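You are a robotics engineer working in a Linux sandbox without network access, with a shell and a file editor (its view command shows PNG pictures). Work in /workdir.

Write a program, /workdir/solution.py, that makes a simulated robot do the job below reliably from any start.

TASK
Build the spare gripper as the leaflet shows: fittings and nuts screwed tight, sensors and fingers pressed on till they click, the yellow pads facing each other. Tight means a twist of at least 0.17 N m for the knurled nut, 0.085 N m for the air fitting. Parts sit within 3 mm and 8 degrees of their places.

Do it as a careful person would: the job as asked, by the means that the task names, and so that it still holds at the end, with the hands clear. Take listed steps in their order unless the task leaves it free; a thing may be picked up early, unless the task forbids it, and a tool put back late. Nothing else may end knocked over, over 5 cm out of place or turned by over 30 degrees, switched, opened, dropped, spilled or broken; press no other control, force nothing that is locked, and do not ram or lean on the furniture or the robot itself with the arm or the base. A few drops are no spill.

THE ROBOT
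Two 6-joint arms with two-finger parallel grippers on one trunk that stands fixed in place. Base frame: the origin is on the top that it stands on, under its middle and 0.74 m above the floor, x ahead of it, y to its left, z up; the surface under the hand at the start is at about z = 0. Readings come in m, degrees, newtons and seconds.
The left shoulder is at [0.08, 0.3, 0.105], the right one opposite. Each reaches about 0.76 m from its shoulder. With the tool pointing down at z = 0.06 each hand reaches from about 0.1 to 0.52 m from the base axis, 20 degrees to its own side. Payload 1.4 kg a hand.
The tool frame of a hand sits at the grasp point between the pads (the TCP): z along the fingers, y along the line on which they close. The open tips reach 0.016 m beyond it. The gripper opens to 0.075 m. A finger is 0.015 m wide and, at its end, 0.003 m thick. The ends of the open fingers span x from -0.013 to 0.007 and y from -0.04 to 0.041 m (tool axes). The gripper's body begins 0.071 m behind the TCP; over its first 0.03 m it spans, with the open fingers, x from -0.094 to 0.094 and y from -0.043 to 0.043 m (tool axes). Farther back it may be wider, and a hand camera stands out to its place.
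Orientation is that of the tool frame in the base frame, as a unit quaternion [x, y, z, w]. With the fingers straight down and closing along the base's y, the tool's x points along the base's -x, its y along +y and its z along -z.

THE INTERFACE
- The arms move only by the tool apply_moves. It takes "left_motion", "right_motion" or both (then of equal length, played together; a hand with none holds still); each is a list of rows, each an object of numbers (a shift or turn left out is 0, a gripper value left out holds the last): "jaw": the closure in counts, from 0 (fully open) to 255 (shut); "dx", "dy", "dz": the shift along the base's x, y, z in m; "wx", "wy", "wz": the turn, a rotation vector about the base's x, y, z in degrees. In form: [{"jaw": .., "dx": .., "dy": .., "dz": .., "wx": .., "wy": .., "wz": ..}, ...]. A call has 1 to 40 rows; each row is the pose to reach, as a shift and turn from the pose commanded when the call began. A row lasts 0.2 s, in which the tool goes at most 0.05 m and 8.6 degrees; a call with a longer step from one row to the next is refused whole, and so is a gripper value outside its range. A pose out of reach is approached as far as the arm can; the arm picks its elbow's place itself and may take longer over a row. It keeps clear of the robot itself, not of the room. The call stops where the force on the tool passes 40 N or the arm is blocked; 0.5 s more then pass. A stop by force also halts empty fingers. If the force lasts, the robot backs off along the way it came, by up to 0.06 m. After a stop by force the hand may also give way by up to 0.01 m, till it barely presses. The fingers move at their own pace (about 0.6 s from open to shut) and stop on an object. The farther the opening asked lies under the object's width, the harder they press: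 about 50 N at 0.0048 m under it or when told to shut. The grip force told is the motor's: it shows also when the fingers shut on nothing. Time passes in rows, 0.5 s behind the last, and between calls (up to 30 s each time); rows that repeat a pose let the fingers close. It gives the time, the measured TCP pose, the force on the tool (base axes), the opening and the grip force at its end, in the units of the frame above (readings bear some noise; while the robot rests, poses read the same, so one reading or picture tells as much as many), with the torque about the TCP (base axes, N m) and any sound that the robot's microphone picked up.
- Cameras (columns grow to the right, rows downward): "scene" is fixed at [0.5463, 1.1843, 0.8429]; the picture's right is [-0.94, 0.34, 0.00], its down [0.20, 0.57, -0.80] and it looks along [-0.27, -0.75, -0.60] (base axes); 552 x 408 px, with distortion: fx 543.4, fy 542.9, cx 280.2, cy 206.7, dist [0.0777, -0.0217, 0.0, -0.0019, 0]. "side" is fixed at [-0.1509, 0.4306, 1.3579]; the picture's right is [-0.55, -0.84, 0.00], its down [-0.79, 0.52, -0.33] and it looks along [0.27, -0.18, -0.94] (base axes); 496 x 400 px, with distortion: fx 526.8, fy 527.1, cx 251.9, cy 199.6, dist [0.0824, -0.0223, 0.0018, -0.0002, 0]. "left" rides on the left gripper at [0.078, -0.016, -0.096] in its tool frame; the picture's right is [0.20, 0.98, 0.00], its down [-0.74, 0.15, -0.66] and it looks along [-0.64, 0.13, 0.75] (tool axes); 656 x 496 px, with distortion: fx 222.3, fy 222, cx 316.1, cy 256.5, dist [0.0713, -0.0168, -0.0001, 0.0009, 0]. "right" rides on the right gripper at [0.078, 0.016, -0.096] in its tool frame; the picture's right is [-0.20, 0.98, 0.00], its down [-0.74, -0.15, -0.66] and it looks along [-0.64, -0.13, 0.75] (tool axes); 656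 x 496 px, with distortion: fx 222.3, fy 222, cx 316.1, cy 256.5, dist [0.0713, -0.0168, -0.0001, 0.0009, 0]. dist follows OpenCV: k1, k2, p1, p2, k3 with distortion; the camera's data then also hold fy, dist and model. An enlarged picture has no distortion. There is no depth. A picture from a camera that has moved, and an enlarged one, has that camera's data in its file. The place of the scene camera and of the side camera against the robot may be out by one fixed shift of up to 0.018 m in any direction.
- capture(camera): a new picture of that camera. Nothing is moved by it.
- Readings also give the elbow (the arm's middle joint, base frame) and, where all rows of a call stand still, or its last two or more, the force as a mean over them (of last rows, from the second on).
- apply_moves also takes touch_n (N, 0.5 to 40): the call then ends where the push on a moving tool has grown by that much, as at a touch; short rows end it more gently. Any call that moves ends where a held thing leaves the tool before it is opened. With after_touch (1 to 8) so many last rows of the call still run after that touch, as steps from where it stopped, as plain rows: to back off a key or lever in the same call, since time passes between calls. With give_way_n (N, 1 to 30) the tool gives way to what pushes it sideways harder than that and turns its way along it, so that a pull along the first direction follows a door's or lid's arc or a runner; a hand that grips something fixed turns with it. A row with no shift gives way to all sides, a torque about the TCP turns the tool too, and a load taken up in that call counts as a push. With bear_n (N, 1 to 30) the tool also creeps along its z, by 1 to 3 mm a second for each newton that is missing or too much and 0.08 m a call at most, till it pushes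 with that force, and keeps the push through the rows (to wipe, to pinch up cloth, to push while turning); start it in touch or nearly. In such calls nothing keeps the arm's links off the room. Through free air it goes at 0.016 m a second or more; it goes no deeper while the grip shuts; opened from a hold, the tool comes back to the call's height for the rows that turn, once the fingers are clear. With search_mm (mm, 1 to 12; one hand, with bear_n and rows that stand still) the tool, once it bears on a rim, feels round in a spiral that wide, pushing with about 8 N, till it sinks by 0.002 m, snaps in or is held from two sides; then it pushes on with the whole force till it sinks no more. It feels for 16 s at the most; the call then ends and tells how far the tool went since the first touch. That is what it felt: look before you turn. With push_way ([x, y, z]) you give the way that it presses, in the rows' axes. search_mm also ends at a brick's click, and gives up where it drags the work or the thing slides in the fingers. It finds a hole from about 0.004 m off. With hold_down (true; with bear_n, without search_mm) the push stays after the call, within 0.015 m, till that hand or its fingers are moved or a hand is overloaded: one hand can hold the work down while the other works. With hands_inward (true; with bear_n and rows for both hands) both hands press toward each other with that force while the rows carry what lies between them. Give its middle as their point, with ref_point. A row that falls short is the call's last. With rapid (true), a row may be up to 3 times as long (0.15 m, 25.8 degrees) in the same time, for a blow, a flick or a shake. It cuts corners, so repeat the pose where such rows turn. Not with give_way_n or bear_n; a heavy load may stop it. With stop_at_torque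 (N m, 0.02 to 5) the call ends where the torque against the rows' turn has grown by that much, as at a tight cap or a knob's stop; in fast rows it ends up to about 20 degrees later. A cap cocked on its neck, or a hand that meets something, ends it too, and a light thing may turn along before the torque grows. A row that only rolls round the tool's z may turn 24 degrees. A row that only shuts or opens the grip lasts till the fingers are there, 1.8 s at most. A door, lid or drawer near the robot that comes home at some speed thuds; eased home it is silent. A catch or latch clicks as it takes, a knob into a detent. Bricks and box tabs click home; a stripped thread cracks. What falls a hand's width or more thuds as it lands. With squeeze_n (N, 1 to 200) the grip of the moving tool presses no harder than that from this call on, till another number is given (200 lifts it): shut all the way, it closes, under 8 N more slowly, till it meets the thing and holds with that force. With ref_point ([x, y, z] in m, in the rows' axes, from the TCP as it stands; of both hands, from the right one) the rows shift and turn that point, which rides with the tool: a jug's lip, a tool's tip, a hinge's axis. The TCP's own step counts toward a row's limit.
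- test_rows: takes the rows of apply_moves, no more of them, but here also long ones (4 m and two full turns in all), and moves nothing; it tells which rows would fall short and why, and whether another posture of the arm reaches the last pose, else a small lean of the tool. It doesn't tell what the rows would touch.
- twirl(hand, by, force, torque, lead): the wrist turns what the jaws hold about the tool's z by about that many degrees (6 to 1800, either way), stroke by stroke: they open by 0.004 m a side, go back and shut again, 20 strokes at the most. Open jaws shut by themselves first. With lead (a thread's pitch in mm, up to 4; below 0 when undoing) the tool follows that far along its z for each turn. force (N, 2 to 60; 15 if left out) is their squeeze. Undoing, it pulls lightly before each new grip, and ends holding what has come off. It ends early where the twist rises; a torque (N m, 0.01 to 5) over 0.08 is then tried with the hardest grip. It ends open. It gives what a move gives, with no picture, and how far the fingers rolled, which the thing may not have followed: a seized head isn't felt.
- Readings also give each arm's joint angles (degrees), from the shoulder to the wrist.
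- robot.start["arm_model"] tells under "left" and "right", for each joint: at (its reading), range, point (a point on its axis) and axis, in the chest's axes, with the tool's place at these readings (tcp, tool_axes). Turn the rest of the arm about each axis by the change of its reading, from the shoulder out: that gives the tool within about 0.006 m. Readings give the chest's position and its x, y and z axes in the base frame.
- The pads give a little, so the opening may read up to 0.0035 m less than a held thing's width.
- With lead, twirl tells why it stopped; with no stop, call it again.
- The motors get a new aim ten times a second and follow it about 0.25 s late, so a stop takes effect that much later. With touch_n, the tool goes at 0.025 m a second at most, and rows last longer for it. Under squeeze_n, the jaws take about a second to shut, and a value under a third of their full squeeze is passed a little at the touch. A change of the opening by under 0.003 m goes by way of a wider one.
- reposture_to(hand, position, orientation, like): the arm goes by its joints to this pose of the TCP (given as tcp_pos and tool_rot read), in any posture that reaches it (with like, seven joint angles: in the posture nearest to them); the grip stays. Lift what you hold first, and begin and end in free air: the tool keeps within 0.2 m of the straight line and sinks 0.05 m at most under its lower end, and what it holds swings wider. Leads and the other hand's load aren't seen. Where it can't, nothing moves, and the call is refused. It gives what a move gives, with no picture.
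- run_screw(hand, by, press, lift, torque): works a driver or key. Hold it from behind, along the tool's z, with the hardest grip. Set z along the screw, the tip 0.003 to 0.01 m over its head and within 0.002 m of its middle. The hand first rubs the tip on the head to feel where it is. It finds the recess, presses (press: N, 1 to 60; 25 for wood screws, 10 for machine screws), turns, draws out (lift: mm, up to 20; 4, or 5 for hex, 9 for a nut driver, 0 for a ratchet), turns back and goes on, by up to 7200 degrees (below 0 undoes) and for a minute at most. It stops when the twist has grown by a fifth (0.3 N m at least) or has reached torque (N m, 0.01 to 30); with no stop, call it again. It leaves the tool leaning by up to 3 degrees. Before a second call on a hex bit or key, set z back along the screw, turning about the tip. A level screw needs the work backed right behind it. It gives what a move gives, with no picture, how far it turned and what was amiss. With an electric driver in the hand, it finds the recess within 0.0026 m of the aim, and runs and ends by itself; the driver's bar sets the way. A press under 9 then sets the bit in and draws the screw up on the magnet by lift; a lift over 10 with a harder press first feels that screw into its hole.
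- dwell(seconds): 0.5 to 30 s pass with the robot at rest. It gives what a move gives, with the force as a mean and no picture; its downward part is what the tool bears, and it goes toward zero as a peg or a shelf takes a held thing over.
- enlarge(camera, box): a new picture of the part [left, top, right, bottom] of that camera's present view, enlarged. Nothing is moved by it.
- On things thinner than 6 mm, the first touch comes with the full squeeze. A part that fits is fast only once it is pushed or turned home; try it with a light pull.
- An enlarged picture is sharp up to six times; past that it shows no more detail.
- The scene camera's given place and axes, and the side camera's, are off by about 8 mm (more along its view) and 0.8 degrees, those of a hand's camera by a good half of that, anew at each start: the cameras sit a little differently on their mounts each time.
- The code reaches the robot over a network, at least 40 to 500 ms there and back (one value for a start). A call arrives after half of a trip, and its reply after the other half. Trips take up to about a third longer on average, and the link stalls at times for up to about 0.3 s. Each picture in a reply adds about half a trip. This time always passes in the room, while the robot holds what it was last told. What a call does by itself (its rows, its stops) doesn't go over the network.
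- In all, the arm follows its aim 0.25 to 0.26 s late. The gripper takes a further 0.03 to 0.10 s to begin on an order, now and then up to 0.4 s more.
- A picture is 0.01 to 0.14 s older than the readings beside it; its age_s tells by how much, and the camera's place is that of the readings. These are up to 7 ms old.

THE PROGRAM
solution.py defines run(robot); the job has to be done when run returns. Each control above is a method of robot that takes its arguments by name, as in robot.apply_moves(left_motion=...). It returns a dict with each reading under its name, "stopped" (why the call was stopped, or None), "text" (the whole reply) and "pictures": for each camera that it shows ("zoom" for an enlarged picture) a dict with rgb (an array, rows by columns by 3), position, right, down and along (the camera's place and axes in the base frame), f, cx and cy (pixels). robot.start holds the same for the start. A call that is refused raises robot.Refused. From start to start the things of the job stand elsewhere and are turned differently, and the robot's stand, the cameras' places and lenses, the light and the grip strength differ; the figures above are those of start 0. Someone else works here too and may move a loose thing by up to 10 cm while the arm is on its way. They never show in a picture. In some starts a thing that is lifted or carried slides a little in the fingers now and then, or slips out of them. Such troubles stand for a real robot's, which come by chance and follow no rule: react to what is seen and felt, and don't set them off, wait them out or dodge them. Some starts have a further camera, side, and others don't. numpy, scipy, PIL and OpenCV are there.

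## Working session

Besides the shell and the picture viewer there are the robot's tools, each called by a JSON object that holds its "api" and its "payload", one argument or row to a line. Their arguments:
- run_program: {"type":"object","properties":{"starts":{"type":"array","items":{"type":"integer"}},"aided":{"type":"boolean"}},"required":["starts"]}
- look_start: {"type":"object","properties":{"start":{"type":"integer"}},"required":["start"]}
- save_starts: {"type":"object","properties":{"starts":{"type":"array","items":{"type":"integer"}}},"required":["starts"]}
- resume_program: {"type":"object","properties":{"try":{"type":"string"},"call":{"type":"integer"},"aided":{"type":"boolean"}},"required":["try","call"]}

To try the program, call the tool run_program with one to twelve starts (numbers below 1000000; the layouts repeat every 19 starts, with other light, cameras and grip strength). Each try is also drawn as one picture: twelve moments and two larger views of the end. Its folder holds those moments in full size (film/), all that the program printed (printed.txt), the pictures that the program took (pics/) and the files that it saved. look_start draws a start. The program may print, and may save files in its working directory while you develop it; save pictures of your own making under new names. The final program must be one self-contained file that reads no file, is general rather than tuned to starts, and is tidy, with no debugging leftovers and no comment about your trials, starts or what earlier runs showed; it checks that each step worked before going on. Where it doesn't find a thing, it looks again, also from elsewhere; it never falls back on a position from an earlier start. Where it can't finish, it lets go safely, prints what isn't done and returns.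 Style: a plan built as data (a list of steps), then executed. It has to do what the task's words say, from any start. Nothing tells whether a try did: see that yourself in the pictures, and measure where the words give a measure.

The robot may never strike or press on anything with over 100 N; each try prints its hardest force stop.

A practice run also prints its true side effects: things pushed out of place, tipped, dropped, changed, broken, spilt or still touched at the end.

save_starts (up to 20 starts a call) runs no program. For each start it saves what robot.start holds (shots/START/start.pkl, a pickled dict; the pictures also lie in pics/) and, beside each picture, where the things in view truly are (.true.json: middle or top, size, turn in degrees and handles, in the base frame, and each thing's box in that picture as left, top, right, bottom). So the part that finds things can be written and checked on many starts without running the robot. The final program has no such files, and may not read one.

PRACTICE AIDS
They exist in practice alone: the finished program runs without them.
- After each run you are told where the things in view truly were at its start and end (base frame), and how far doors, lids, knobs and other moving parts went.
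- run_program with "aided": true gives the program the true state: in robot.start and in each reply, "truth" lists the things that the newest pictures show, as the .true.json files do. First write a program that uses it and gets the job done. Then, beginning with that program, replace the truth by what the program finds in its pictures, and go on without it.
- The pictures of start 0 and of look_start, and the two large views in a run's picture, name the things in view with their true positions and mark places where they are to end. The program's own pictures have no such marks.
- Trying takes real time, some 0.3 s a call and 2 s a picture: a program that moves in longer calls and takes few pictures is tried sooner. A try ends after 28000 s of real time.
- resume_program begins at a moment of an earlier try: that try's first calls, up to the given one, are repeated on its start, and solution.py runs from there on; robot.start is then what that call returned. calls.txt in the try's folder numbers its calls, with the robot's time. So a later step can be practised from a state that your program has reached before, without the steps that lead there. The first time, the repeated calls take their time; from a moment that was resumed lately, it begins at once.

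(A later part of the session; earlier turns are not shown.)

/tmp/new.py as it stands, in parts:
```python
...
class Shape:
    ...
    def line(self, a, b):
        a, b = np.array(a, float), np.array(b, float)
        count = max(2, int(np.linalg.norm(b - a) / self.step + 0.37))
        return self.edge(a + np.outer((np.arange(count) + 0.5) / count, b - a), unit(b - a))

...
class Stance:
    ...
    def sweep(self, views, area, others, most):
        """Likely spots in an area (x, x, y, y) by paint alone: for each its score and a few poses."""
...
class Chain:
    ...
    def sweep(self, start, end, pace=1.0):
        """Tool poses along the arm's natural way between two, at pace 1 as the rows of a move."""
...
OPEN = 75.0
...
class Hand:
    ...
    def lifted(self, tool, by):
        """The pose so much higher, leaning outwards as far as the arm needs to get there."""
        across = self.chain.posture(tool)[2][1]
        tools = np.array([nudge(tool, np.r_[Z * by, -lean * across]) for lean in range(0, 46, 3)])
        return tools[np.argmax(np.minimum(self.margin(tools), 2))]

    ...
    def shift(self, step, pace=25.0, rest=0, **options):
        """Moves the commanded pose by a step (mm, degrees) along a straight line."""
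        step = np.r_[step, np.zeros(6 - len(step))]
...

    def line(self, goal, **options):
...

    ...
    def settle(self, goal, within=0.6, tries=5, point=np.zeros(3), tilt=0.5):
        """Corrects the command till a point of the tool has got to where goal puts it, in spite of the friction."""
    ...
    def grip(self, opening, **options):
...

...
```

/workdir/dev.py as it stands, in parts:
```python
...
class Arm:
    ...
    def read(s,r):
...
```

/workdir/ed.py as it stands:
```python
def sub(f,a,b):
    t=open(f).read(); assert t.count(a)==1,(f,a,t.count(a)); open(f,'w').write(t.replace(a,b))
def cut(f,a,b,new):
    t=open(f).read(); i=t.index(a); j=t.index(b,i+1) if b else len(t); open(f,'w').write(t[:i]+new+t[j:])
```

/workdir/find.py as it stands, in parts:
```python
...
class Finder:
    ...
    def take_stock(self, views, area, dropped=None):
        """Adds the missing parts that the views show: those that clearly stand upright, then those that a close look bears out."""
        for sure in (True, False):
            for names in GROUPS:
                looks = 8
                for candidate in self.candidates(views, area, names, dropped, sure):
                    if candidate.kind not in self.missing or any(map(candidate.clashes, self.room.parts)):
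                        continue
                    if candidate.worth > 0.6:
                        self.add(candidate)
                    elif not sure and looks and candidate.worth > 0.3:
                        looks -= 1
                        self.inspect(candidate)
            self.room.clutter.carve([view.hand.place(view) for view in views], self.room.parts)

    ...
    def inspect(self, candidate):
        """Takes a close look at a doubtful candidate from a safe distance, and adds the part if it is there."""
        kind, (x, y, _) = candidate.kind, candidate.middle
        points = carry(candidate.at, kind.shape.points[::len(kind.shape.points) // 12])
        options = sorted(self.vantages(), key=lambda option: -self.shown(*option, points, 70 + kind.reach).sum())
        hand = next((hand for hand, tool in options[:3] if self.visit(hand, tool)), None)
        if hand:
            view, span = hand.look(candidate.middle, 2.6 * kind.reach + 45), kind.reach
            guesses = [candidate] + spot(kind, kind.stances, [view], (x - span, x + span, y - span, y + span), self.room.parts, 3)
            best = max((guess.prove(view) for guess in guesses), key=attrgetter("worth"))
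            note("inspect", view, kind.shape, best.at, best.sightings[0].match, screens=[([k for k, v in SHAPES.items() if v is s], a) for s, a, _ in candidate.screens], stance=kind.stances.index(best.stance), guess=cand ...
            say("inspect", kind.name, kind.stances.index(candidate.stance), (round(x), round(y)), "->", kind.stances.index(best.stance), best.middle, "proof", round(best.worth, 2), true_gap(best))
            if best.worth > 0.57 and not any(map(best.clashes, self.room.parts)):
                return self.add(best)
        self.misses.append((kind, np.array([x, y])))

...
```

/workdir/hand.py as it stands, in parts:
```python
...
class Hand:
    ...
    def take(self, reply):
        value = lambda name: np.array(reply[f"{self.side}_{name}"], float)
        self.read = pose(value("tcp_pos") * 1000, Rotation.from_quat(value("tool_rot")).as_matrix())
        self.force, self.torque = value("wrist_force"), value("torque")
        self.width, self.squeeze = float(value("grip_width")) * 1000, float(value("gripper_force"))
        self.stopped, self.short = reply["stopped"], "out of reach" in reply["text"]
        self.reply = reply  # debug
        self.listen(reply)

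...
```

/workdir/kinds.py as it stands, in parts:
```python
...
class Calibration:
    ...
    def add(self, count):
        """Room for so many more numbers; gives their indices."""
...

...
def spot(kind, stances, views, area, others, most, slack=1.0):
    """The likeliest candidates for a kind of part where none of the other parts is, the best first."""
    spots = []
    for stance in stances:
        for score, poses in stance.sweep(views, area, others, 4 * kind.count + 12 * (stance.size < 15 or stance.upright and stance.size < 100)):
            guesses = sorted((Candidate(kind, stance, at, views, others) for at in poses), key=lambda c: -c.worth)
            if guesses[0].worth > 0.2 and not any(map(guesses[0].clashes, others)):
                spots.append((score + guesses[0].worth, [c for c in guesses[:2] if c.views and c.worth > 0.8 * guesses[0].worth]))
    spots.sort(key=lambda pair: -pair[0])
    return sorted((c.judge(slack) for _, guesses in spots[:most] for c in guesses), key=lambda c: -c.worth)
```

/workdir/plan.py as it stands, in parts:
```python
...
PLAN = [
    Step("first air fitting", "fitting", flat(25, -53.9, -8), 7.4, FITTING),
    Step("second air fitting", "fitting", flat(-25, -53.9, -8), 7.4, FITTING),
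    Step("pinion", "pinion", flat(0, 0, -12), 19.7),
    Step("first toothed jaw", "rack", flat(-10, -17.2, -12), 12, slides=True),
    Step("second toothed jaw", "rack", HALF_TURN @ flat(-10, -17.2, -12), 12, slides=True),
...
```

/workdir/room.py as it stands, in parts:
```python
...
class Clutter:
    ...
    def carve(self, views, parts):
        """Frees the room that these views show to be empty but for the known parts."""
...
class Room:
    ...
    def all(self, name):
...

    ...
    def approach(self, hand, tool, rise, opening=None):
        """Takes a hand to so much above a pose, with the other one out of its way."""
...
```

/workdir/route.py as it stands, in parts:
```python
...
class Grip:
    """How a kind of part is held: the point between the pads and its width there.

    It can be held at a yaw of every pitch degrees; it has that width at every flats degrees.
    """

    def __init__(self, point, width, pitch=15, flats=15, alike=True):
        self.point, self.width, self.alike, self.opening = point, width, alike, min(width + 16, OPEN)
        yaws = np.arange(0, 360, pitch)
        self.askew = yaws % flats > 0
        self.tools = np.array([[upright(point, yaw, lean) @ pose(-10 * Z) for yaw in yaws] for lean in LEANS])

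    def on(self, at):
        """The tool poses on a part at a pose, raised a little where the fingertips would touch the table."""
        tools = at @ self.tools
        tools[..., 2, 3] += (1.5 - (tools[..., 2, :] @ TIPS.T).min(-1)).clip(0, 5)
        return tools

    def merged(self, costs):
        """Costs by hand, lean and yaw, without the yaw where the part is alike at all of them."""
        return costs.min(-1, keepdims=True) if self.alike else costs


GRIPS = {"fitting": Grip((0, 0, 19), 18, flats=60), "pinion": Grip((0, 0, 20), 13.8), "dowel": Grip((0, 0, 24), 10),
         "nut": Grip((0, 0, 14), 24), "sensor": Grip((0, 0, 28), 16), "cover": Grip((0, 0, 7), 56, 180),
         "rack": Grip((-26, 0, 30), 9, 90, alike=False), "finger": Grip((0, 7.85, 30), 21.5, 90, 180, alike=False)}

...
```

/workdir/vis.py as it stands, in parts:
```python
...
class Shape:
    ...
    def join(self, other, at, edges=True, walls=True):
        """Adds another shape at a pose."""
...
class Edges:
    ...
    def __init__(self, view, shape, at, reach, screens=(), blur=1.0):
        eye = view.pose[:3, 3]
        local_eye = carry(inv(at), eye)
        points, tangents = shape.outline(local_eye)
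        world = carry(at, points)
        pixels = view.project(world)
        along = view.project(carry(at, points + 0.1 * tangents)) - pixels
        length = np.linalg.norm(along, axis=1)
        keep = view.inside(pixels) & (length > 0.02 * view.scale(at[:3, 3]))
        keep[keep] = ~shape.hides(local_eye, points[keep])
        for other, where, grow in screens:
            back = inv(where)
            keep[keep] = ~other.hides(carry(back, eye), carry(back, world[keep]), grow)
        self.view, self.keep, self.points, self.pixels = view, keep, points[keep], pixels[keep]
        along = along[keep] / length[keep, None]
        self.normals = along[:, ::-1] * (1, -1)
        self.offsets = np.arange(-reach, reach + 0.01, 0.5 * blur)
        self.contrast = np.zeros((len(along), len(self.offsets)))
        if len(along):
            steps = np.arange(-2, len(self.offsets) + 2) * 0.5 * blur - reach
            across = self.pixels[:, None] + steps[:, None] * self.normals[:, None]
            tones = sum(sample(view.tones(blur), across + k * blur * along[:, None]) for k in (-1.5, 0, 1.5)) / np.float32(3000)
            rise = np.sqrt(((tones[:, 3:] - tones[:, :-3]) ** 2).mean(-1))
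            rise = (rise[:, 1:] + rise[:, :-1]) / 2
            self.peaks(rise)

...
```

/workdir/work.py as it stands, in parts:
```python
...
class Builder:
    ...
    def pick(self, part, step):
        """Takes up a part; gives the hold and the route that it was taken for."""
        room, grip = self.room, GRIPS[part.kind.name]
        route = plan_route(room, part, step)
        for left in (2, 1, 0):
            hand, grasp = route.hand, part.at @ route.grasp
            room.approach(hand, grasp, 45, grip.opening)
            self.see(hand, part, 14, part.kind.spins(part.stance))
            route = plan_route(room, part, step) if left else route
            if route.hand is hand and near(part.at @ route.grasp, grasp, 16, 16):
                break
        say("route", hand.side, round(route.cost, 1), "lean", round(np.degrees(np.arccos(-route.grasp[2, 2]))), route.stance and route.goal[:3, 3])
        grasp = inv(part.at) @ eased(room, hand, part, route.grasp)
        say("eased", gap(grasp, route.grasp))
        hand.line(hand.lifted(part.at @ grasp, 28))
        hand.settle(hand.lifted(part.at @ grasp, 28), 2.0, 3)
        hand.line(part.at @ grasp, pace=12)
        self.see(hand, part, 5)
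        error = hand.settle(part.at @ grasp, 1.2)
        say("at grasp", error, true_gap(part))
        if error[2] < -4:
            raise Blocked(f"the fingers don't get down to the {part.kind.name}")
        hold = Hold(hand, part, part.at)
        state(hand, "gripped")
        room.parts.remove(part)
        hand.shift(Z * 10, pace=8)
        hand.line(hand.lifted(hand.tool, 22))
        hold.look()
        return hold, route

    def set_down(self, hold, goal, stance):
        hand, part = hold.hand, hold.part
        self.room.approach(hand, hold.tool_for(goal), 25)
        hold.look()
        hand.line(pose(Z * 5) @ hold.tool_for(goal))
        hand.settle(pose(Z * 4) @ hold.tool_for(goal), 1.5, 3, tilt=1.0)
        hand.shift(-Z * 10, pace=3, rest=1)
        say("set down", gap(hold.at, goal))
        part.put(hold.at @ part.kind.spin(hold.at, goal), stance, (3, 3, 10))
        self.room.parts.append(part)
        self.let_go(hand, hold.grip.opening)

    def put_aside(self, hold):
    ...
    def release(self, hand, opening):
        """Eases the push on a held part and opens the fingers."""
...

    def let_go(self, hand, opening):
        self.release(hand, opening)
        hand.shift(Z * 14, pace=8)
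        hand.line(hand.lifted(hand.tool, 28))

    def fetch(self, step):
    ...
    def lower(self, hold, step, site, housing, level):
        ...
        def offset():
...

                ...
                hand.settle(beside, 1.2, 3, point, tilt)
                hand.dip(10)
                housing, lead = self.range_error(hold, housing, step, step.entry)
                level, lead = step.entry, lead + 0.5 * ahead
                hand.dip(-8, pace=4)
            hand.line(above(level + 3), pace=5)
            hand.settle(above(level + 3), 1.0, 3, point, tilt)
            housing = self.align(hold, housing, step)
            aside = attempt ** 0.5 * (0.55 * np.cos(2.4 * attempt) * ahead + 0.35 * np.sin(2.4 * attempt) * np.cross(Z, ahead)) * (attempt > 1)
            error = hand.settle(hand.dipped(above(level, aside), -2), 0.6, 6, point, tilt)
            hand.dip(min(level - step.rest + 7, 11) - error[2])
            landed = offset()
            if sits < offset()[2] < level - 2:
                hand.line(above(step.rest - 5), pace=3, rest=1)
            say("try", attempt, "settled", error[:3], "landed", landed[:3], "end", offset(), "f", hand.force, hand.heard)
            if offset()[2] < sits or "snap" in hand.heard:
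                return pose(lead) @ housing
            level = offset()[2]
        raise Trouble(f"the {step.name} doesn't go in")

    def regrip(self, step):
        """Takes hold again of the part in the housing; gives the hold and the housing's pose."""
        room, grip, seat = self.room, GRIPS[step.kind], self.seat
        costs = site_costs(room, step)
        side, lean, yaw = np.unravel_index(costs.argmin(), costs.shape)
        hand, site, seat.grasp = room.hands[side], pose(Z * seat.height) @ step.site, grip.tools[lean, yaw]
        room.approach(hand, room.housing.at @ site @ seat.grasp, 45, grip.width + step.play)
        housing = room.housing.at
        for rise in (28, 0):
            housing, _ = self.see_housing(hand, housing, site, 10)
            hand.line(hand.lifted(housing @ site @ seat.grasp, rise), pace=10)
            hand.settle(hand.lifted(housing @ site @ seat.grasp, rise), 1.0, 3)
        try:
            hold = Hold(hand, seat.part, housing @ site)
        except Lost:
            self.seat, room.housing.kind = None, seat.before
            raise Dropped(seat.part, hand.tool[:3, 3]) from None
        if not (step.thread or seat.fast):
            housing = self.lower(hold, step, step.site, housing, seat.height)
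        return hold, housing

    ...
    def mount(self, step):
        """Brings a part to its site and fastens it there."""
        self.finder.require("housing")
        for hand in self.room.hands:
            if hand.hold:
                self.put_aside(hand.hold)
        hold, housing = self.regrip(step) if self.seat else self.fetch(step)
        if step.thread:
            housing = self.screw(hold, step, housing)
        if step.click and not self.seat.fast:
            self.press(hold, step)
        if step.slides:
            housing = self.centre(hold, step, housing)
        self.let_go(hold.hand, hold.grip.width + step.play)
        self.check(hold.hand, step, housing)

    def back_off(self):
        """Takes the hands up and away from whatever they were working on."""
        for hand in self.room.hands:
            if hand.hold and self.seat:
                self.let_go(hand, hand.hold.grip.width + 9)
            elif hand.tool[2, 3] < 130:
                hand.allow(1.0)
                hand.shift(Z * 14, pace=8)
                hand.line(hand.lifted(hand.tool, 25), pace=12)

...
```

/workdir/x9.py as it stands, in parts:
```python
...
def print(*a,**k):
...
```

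```bash
cd /workdir; cat mk.py; cat geo.py
```

```text
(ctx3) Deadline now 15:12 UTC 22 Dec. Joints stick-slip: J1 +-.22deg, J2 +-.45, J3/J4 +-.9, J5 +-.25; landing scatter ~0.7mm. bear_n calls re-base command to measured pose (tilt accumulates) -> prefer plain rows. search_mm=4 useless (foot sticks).
Fitting in 009 was just on the rim (1.5-2mm off: vision bias along line of sight from model scale). TOP=38.
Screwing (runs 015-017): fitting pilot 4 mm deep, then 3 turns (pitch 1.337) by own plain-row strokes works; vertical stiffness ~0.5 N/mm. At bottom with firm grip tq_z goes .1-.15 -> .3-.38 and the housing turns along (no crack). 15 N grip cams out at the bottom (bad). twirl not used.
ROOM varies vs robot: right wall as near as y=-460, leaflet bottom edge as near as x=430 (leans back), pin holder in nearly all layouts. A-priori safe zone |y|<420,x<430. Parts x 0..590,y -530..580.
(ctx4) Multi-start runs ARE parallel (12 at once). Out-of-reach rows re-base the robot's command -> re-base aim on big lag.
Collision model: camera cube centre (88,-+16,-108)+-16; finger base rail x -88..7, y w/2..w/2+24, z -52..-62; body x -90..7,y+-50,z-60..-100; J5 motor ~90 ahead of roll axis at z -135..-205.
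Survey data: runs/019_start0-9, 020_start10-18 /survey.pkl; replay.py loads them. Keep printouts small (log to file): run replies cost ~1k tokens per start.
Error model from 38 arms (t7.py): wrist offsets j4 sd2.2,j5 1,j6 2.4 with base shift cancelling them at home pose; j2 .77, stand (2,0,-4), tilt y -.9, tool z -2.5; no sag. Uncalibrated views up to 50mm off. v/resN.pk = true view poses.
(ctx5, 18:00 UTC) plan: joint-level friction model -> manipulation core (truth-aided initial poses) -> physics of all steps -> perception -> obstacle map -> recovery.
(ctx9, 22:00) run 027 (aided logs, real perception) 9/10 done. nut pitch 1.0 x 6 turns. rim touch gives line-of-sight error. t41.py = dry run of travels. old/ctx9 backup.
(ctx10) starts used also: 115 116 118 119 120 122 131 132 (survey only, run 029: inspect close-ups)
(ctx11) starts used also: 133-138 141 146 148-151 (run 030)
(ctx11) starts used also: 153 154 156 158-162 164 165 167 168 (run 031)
#!/usr/bin/env python3
import sys,re
mods=open('/workdir/modules.txt').read().split()
src=''
for f in mods+['debug.py']+sys.argv[1:]:
    t=open('/workdir/'+f).read(); t=re.sub(r'^from (%s) import \*\n'%'|'.join(m[:-3] for m in mods),'',t,flags=re.M); src+=t+'\n\n'
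open('/workdir/solution.py','w').write(src); compile(src,'s','exec')
from collections import namedtuple
from contextlib import suppress
from functools import cached_property, lru_cache
from operator import attrgetter
from typing import NamedTuple

import cv2
import numpy as np
from scipy.spatial import ConvexHull, cKDTree
from scipy.spatial.transform import Rotation

X, Y, Z = np.eye(3)


def unit(v):
    return np.asarray(v, float) / max(np.linalg.norm(v), 1e-12)


def turn(vector):
    """Rotation matrix of a rotation vector in degrees."""
    return cv2.Rodrigues(np.radians(np.asarray(vector, float)))[0]


def angles(rot):
    """Rotation vector in degrees of a rotation matrix."""
    return np.degrees(Rotation.from_matrix(rot[:3, :3]).as_rotvec())


def pose(place=(0, 0, 0), rot=np.eye(3)):
    out = np.eye(4)
    out[:3, :3], out[:3, 3] = rot, place
    return out


def flat(x, y, z=0.0, yaw=0.0):
    return pose((x, y, z), turn(Z * yaw))


def inv(t):
    return pose(-t[:3, :3].T @ t[:3, 3], t[:3, :3].T)


def carry(t, points):
    return np.asarray(points, float) @ t[:3, :3].T + t[:3, 3]


def nudge(t, step):
    """The pose shifted by step[:3] and turned about its own origin by step[3:], in outer axes."""
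    return pose(t[:3, 3] + step[:3], turn(step[3:]) @ t[:3, :3])


def gap(a, b):
    """The step that nudges pose b onto pose a."""
    return np.r_[a[:3, 3] - b[:3, 3], angles(a[:3, :3] @ b[:3, :3].T)]


def wrap(angle, period=360):
    return (angle + period / 2) % period - period / 2


def yaw_of(t):
    return np.degrees(np.arctan2(t[1, 0] - t[0, 1], t[0, 0] + t[1, 1]))


def squared(matrix):
    u, _, vt = np.linalg.svd(matrix)
    return u @ vt


def near(tools, tool, distance, angle):
    """Which tool poses are within a distance and an angle of one."""
    cosine = (np.einsum("...ij,ij", tools[..., :3, :3], tool[:3, :3]) - 1) / 2
    return (np.linalg.norm(tools[..., :3, 3] - tool[:3, 3], axis=-1) < distance) & (cosine > np.cos(np.radians(angle)))
```

```bash
cd /workdir; export OMP_NUM_THREADS=1; python3 - <<'E'
from ed import *
sub('route.py','''    It can be held at a yaw of every pitch degrees; it has that width at every flats degrees.
    """

    def __init__(self, point, width, pitch=15, flats=15, alike=True):
        self.point, self.width, self.alike, self.opening = point, width, alike, min(width + 16, OPEN)
''','''    It can be held at a yaw of every pitch degrees, and has that width at every flats degrees.
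    Raised by hover, the fingertips are clear of its top.
    """

    def __init__(self, point, width, pitch=15, flats=15, alike=True, hover=28):
        self.point, self.width, self.alike, self.hover, self.opening = point, width, alike, hover, min(width + 16, OPEN)
''')
sub('route.py','''"sensor": Grip((0, 0, 28), 16), "cover"''','''"sensor": Grip((0, 0, 28), 16, hover=31), "cover"''')
sub('route.py','''Grip((0, 7.85, 30), 21.5, 90, 180, alike=False)}''','''Grip((0, 7.85, 30), 21.5, 90, 180, alike=False, hover=48)}''')
sub('work.py','''            room.approach(hand, grasp, 45, grip.opening)''','''            room.approach(hand, grasp, grip.hover + 17, grip.opening)''')
sub('work.py','''        hand.line(hand.lifted(part.at @ grasp, 28))
        hand.settle(hand.lifted(part.at @ grasp, 28), 2.0, 3)
''','''        hand.line(hand.lifted(part.at @ grasp, grip.hover))
        hand.settle(hand.lifted(part.at @ grasp, grip.hover), 2.0, 3)
''')
sub('work.py','''        self.let_go(hand, hold.grip.opening)
''','''        self.let_go(hold, hold.grip.opening)
''')
sub('work.py','''    def let_go(self, hand, opening):
        self.release(hand, opening)
        hand.shift(Z * 14, pace=8)
        hand.line(hand.lifted(hand.tool, 28))
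''','''    def let_go(self, hold, opening):
        hand = hold.hand
        self.release(hand, opening)
        hand.shift(Z * 14, pace=8)
        hand.line(hand.lifted(hand.tool, hold.grip.hover))
''')
sub('work.py','''seat.grasp, 45, grip.width + step.play)''','''seat.grasp, grip.hover + 17, grip.width + step.play)''')
sub('work.py','''for rise in (28, 0):''','''for rise in (grip.hover, 0):''')
sub('work.py','''self.let_go(hold.hand, hold.grip.width + step.play)''','''self.let_go(hold, hold.grip.width + step.play)''')
sub('work.py','''self.let_go(hand, hand.hold.grip.width + 9)''','''self.let_go(hand.hold, hand.hold.grip.width + 9)''')
sub('work.py','''            landed = offset()
''','''            landed = offset()  # debug
''')
sub('geo.py','ConvexHull, cKDTree','ConvexHull')
E
grep -n cKDTree *.py | head -3; grep -n "let_go\|lifted" work.py; python3 -c "import pyflakes" ; python3 -c "import pycodestyle"; python3 --version; awk 'length>125' $(cat modules.txt) | grep -v "say(\|note(" | wc -l; cat t83.py
```

```text
solution.py:9:from scipy.spatial import ConvexHull, cKDTree
129:        hand.line(hand.lifted(part.at @ grasp, grip.hover))
130:        hand.settle(hand.lifted(part.at @ grasp, grip.hover), 2.0, 3)
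141:        hand.line(hand.lifted(hand.tool, 22))
155:        self.let_go(hold, hold.grip.opening)
175:    def let_go(self, hold, opening):
179:        hand.line(hand.lifted(hand.tool, hold.grip.hover))
196:        hand.line(hand.lifted(hold.tool_for(housing @ entry), 9))
265:            hand.line(hand.lifted(housing @ site @ seat.grasp, rise), pace=10)
266:            hand.settle(hand.lifted(housing @ site @ seat.grasp, rise), 1.0, 3)
397:        self.let_go(hold, hold.grip.width + step.play)
404:                self.let_go(hand.hold, hand.hold.grip.width + 9)
408:                hand.line(hand.lifted(hand.tool, 25), pace=12)
Python 3.13.15
20
from off import *
import sys
seen=set(); out={}
for d in sorted(glob.glob('runs/031_*')+glob.glob('runs/030_*')+glob.glob('runs/027_*'),reverse=True):
    lay=int(d.split('start')[1])%19
    if lay in seen or not os.path.exists(d+'/ck_13.pk'): continue
    seen.add(lay)
    for i in range(14):
        n,B=load(f'{d}/ck_{i}.pk'); room=B.room; step=PLAN[i]; room.shunned=[]
        rs=[(best_route(room,p,step),p) for p in room.all(step.kind)]
        if not rs: continue
        r,p=min(rs,key=lambda x:x[0].cost)
        out[lay,i]=(r.hand.side[0],round(np.degrees(np.arccos(-r.grasp[2,2]))),'relay' if r.stance else '',round(r.cost),p.middle[:2].round().tolist())
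if os.path.exists(sys.argv[2] if len(sys.argv)>2 else ''):
    old=pickle.load(open(sys.argv[2],'rb'))
    for k in sorted(out):
        if k in old and (out[k][:3]!=old[k][:3] or abs(out[k][3]-old[k][3])>12): print(k,PLAN[k[1]].kind,old[k],'->',out[k][:4])
pickle.dump(out,open(sys.argv[1],'wb')); print(len(out),sum(v[2]=='relay' for v in out.values()),[(k,v) for k,v in out.items() if v[3]>60])Traceback (most recent call last):
  File "<string>", line 1, in <module>
    import pyflakes
ModuleNotFoundError: No module named 'pyflakes'
Traceback (most recent call last):
  File "<string>", line 1, in <module>
    import pycodestyle
ModuleNotFoundError: No module named 'pycodestyle'
```

```bash
cd /workdir; export OMP_NUM_THREADS=1; cat > fin.py <<'E'
#!/usr/bin/env python3
# builds the final solution.py from the modules, without the logging
import ast,re,builtins
mods=open('/workdir/modules.txt').read().split()+['main.py']
TITLES={'vis.py':'Pictures, shapes and the fitting of edges','shapes.py':'The shapes of the parts and of the robot','sight.py':'Colours and sightings',
 'kinds.py':'Parts and calibration','arm.py':'Kinematics','hand.py':'One arm with its camera','room.py':'Obstacles and ways','find.py':'Finding the parts',
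 'route.py':'Choosing hands and grasps','plan.py':'The plan, in the order of the leaflet','work.py':'Carrying out the plan'}
HEAD='''"""Builds the spare gripper as its leaflet shows.

The hand cameras find the parts by colour and edges, and calibrate the soft arms on the way. Each step of PLAN picks a
part, brings it over its site, lowers it while one picture shows both part and housing, screws or presses it home and
checks it. After any trouble the step starts over from where things are. Lengths are in mm, angles in degrees.
"""
'''
def logs(n):
    if isinstance(n,ast.Expr) and isinstance(n.value,ast.Call) and getattr(n.value.func,'id','') in ('say','note','state'): return True
    return isinstance(n,(ast.If,ast.For)) and not n.orelse and all(map(logs,n.body))
src=HEAD
for f in mods:
    t=open('/workdir/'+f).read(); lines=t.split('\n'); drop=set()
    for n in ast.walk(ast.parse(t)):
        if isinstance(n,ast.stmt) and logs(n): drop|=set(range(n.lineno-1,n.end_lineno))
    t='\n'.join(l for i,l in enumerate(lines) if i not in drop and not l.endswith('# debug'))
    t=re.sub(r'^from (%s) import \*\n'%'|'.join(m[:-3] for m in mods),'',t,flags=re.M).strip('\n')
    gapl='\n\n\n' if re.match('class|def|@',t) else '\n\n'
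    src+=(f'# {"-"*4} {TITLES[f]} '.ljust(120,'-')+gapl if f in TITLES else '')+t+'\n\n\n'
src=src.rstrip('\n')+'\n'; tree=ast.parse(src); open('/workdir/solution.py','w').write(src); open('/workdir/final.py','w').write(src)
loads={n.id for n in ast.walk(tree) if isinstance(n,ast.Name) and isinstance(n.ctx,ast.Load)}; attrs={n.attr for n in ast.walk(tree) if isinstance(n,ast.Attribute) and isinstance(n.ctx,ast.Load)}
defs=set(dir(builtins))
for n in ast.walk(tree):
    if isinstance(n,(ast.FunctionDef,ast.ClassDef)):
        defs.add(n.name)
        if n.name not in loads|attrs and not n.name.startswith('__') and n.name!='run': print('unused def',n.name)
    if isinstance(n,ast.alias):
        defs.add(n.asname or n.name)
        if (n.asname or n.name) not in loads: print('unused import',n.name)
    if isinstance(n,ast.arg): defs.add(n.arg)
    if isinstance(n,ast.ExceptHandler): defs.add(n.name)
    if isinstance(n,ast.Name) and isinstance(n.ctx,ast.Store): defs.add(n.id)
    if isinstance(n,ast.Attribute) and isinstance(n.ctx,ast.Store) and n.attr not in attrs: print('unused attr',n.attr,n.lineno)
    if isinstance(n,ast.FunctionDef):
        L={m.id for m in ast.walk(n) if isinstance(m,ast.Name) and isinstance(m.ctx,ast.Load)}
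        for m in ast.walk(n):
            v=m.id if isinstance(m,ast.Name) and isinstance(m.ctx,ast.Store) else m.arg if isinstance(m,ast.arg) else None
            if v and v not in L and v not in('_','self'): print('unused',v,'in',n.name)
print('undefined',loads-defs); print(len(src.split('\n')),'lines; long:',[i+1 for i,l in enumerate(src.split('\n')) if len(l)>130])
E
chmod +x fin.py; ./fin.py
```

```text
unused total in overlay
unused total in overlay
unused score in sweep
unused score in sweep
unused attr keep 260
unused attr force 1006
unused attr torque 1006
unused attr squeeze 1007
undefined set()
2165 lines; long: [864, 1417, 1445, 1962]
```

```bash
cd /workdir; export OMP_NUM_THREADS=1; python3 - <<'E'
from ed import *
sub('vis.py','self.view, self.keep, self.points, self.pixels = view, keep, points[keep], pixels[keep]','self.view, self.points, self.pixels = view, points[keep], pixels[keep]\n        self.keep = keep  # debug')
sub('hand.py','''value("torque")
        self.width, self.squeeze = float(value("grip_width")) * 1000, float(value("gripper_force"))
''','''value("torque")  # debug
        self.squeeze = float(value("gripper_force"))  # debug
        self.width = float(value("grip_width")) * 1000
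''')
sub('kinds.py','''        for score, poses in stance.sweep(views, area, others, 4 * kind.count + 12 * (stance.size < 15 or stance.upright and stance.size < 100)):
''','''        vague = stance.size < 15 or stance.upright and stance.size < 100
        for score, poses in stance.sweep(views, area, others, 4 * kind.count + 12 * vague):
''')
sub('work.py','''            aside = attempt ** 0.5 * (0.55 * np.cos(2.4 * attempt) * ahead + 0.35 * np.sin(2.4 * attempt) * np.cross(Z, ahead)) * (attempt > 1)
''','''            spiral = 0.55 * np.cos(2.4 * attempt) * ahead + 0.35 * np.sin(2.4 * attempt) * np.cross(Z, ahead)
            aside = spiral * attempt ** 0.5 * (attempt > 1)
''')
sub('find.py','''            self.room.clutter.carve(''','''            self.room.clutter.carve(''')
sub('find.py','''        """Adds the missing parts that the views show: those that clearly stand upright, then those that a close look bears out."""''','''        """Adds the missing parts in the views: those that clearly stand upright, then those that a close look bears out."""''')
sub('find.py','''            guesses = [candidate] + spot(kind, kind.stances, [view], (x - span, x + span, y - span, y + span), self.room.parts, 3)
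''','''            area = x - span, x + span, y - span, y + span
            guesses = [candidate] + spot(kind, kind.stances, [view], area, self.room.parts, 3)
''')
E
./fin.py; ./mk.py x5.py; python3 t83.py v/r2.pk v/r1.pk | cut -c1-600; ls v/*.pk | head
```

```text
unused total in overlay
unused total in overlay
unused score in sweep
unused score in sweep
undefined set()
2167 lines; long: [1445]
248 24 [((17, 13), ('l', 90, 'relay', 81, [150.0, 412.0])), ((11, 12), ('l', 25, '', 91, [149.0, 355.0]))]
v/B0.pk
v/B1.pk
v/B10.pk
v/B11.pk
v/B12.pk
v/B13.pk
v/B14.pk
v/B15.pk
v/B16.pk
v/B17.pk
```

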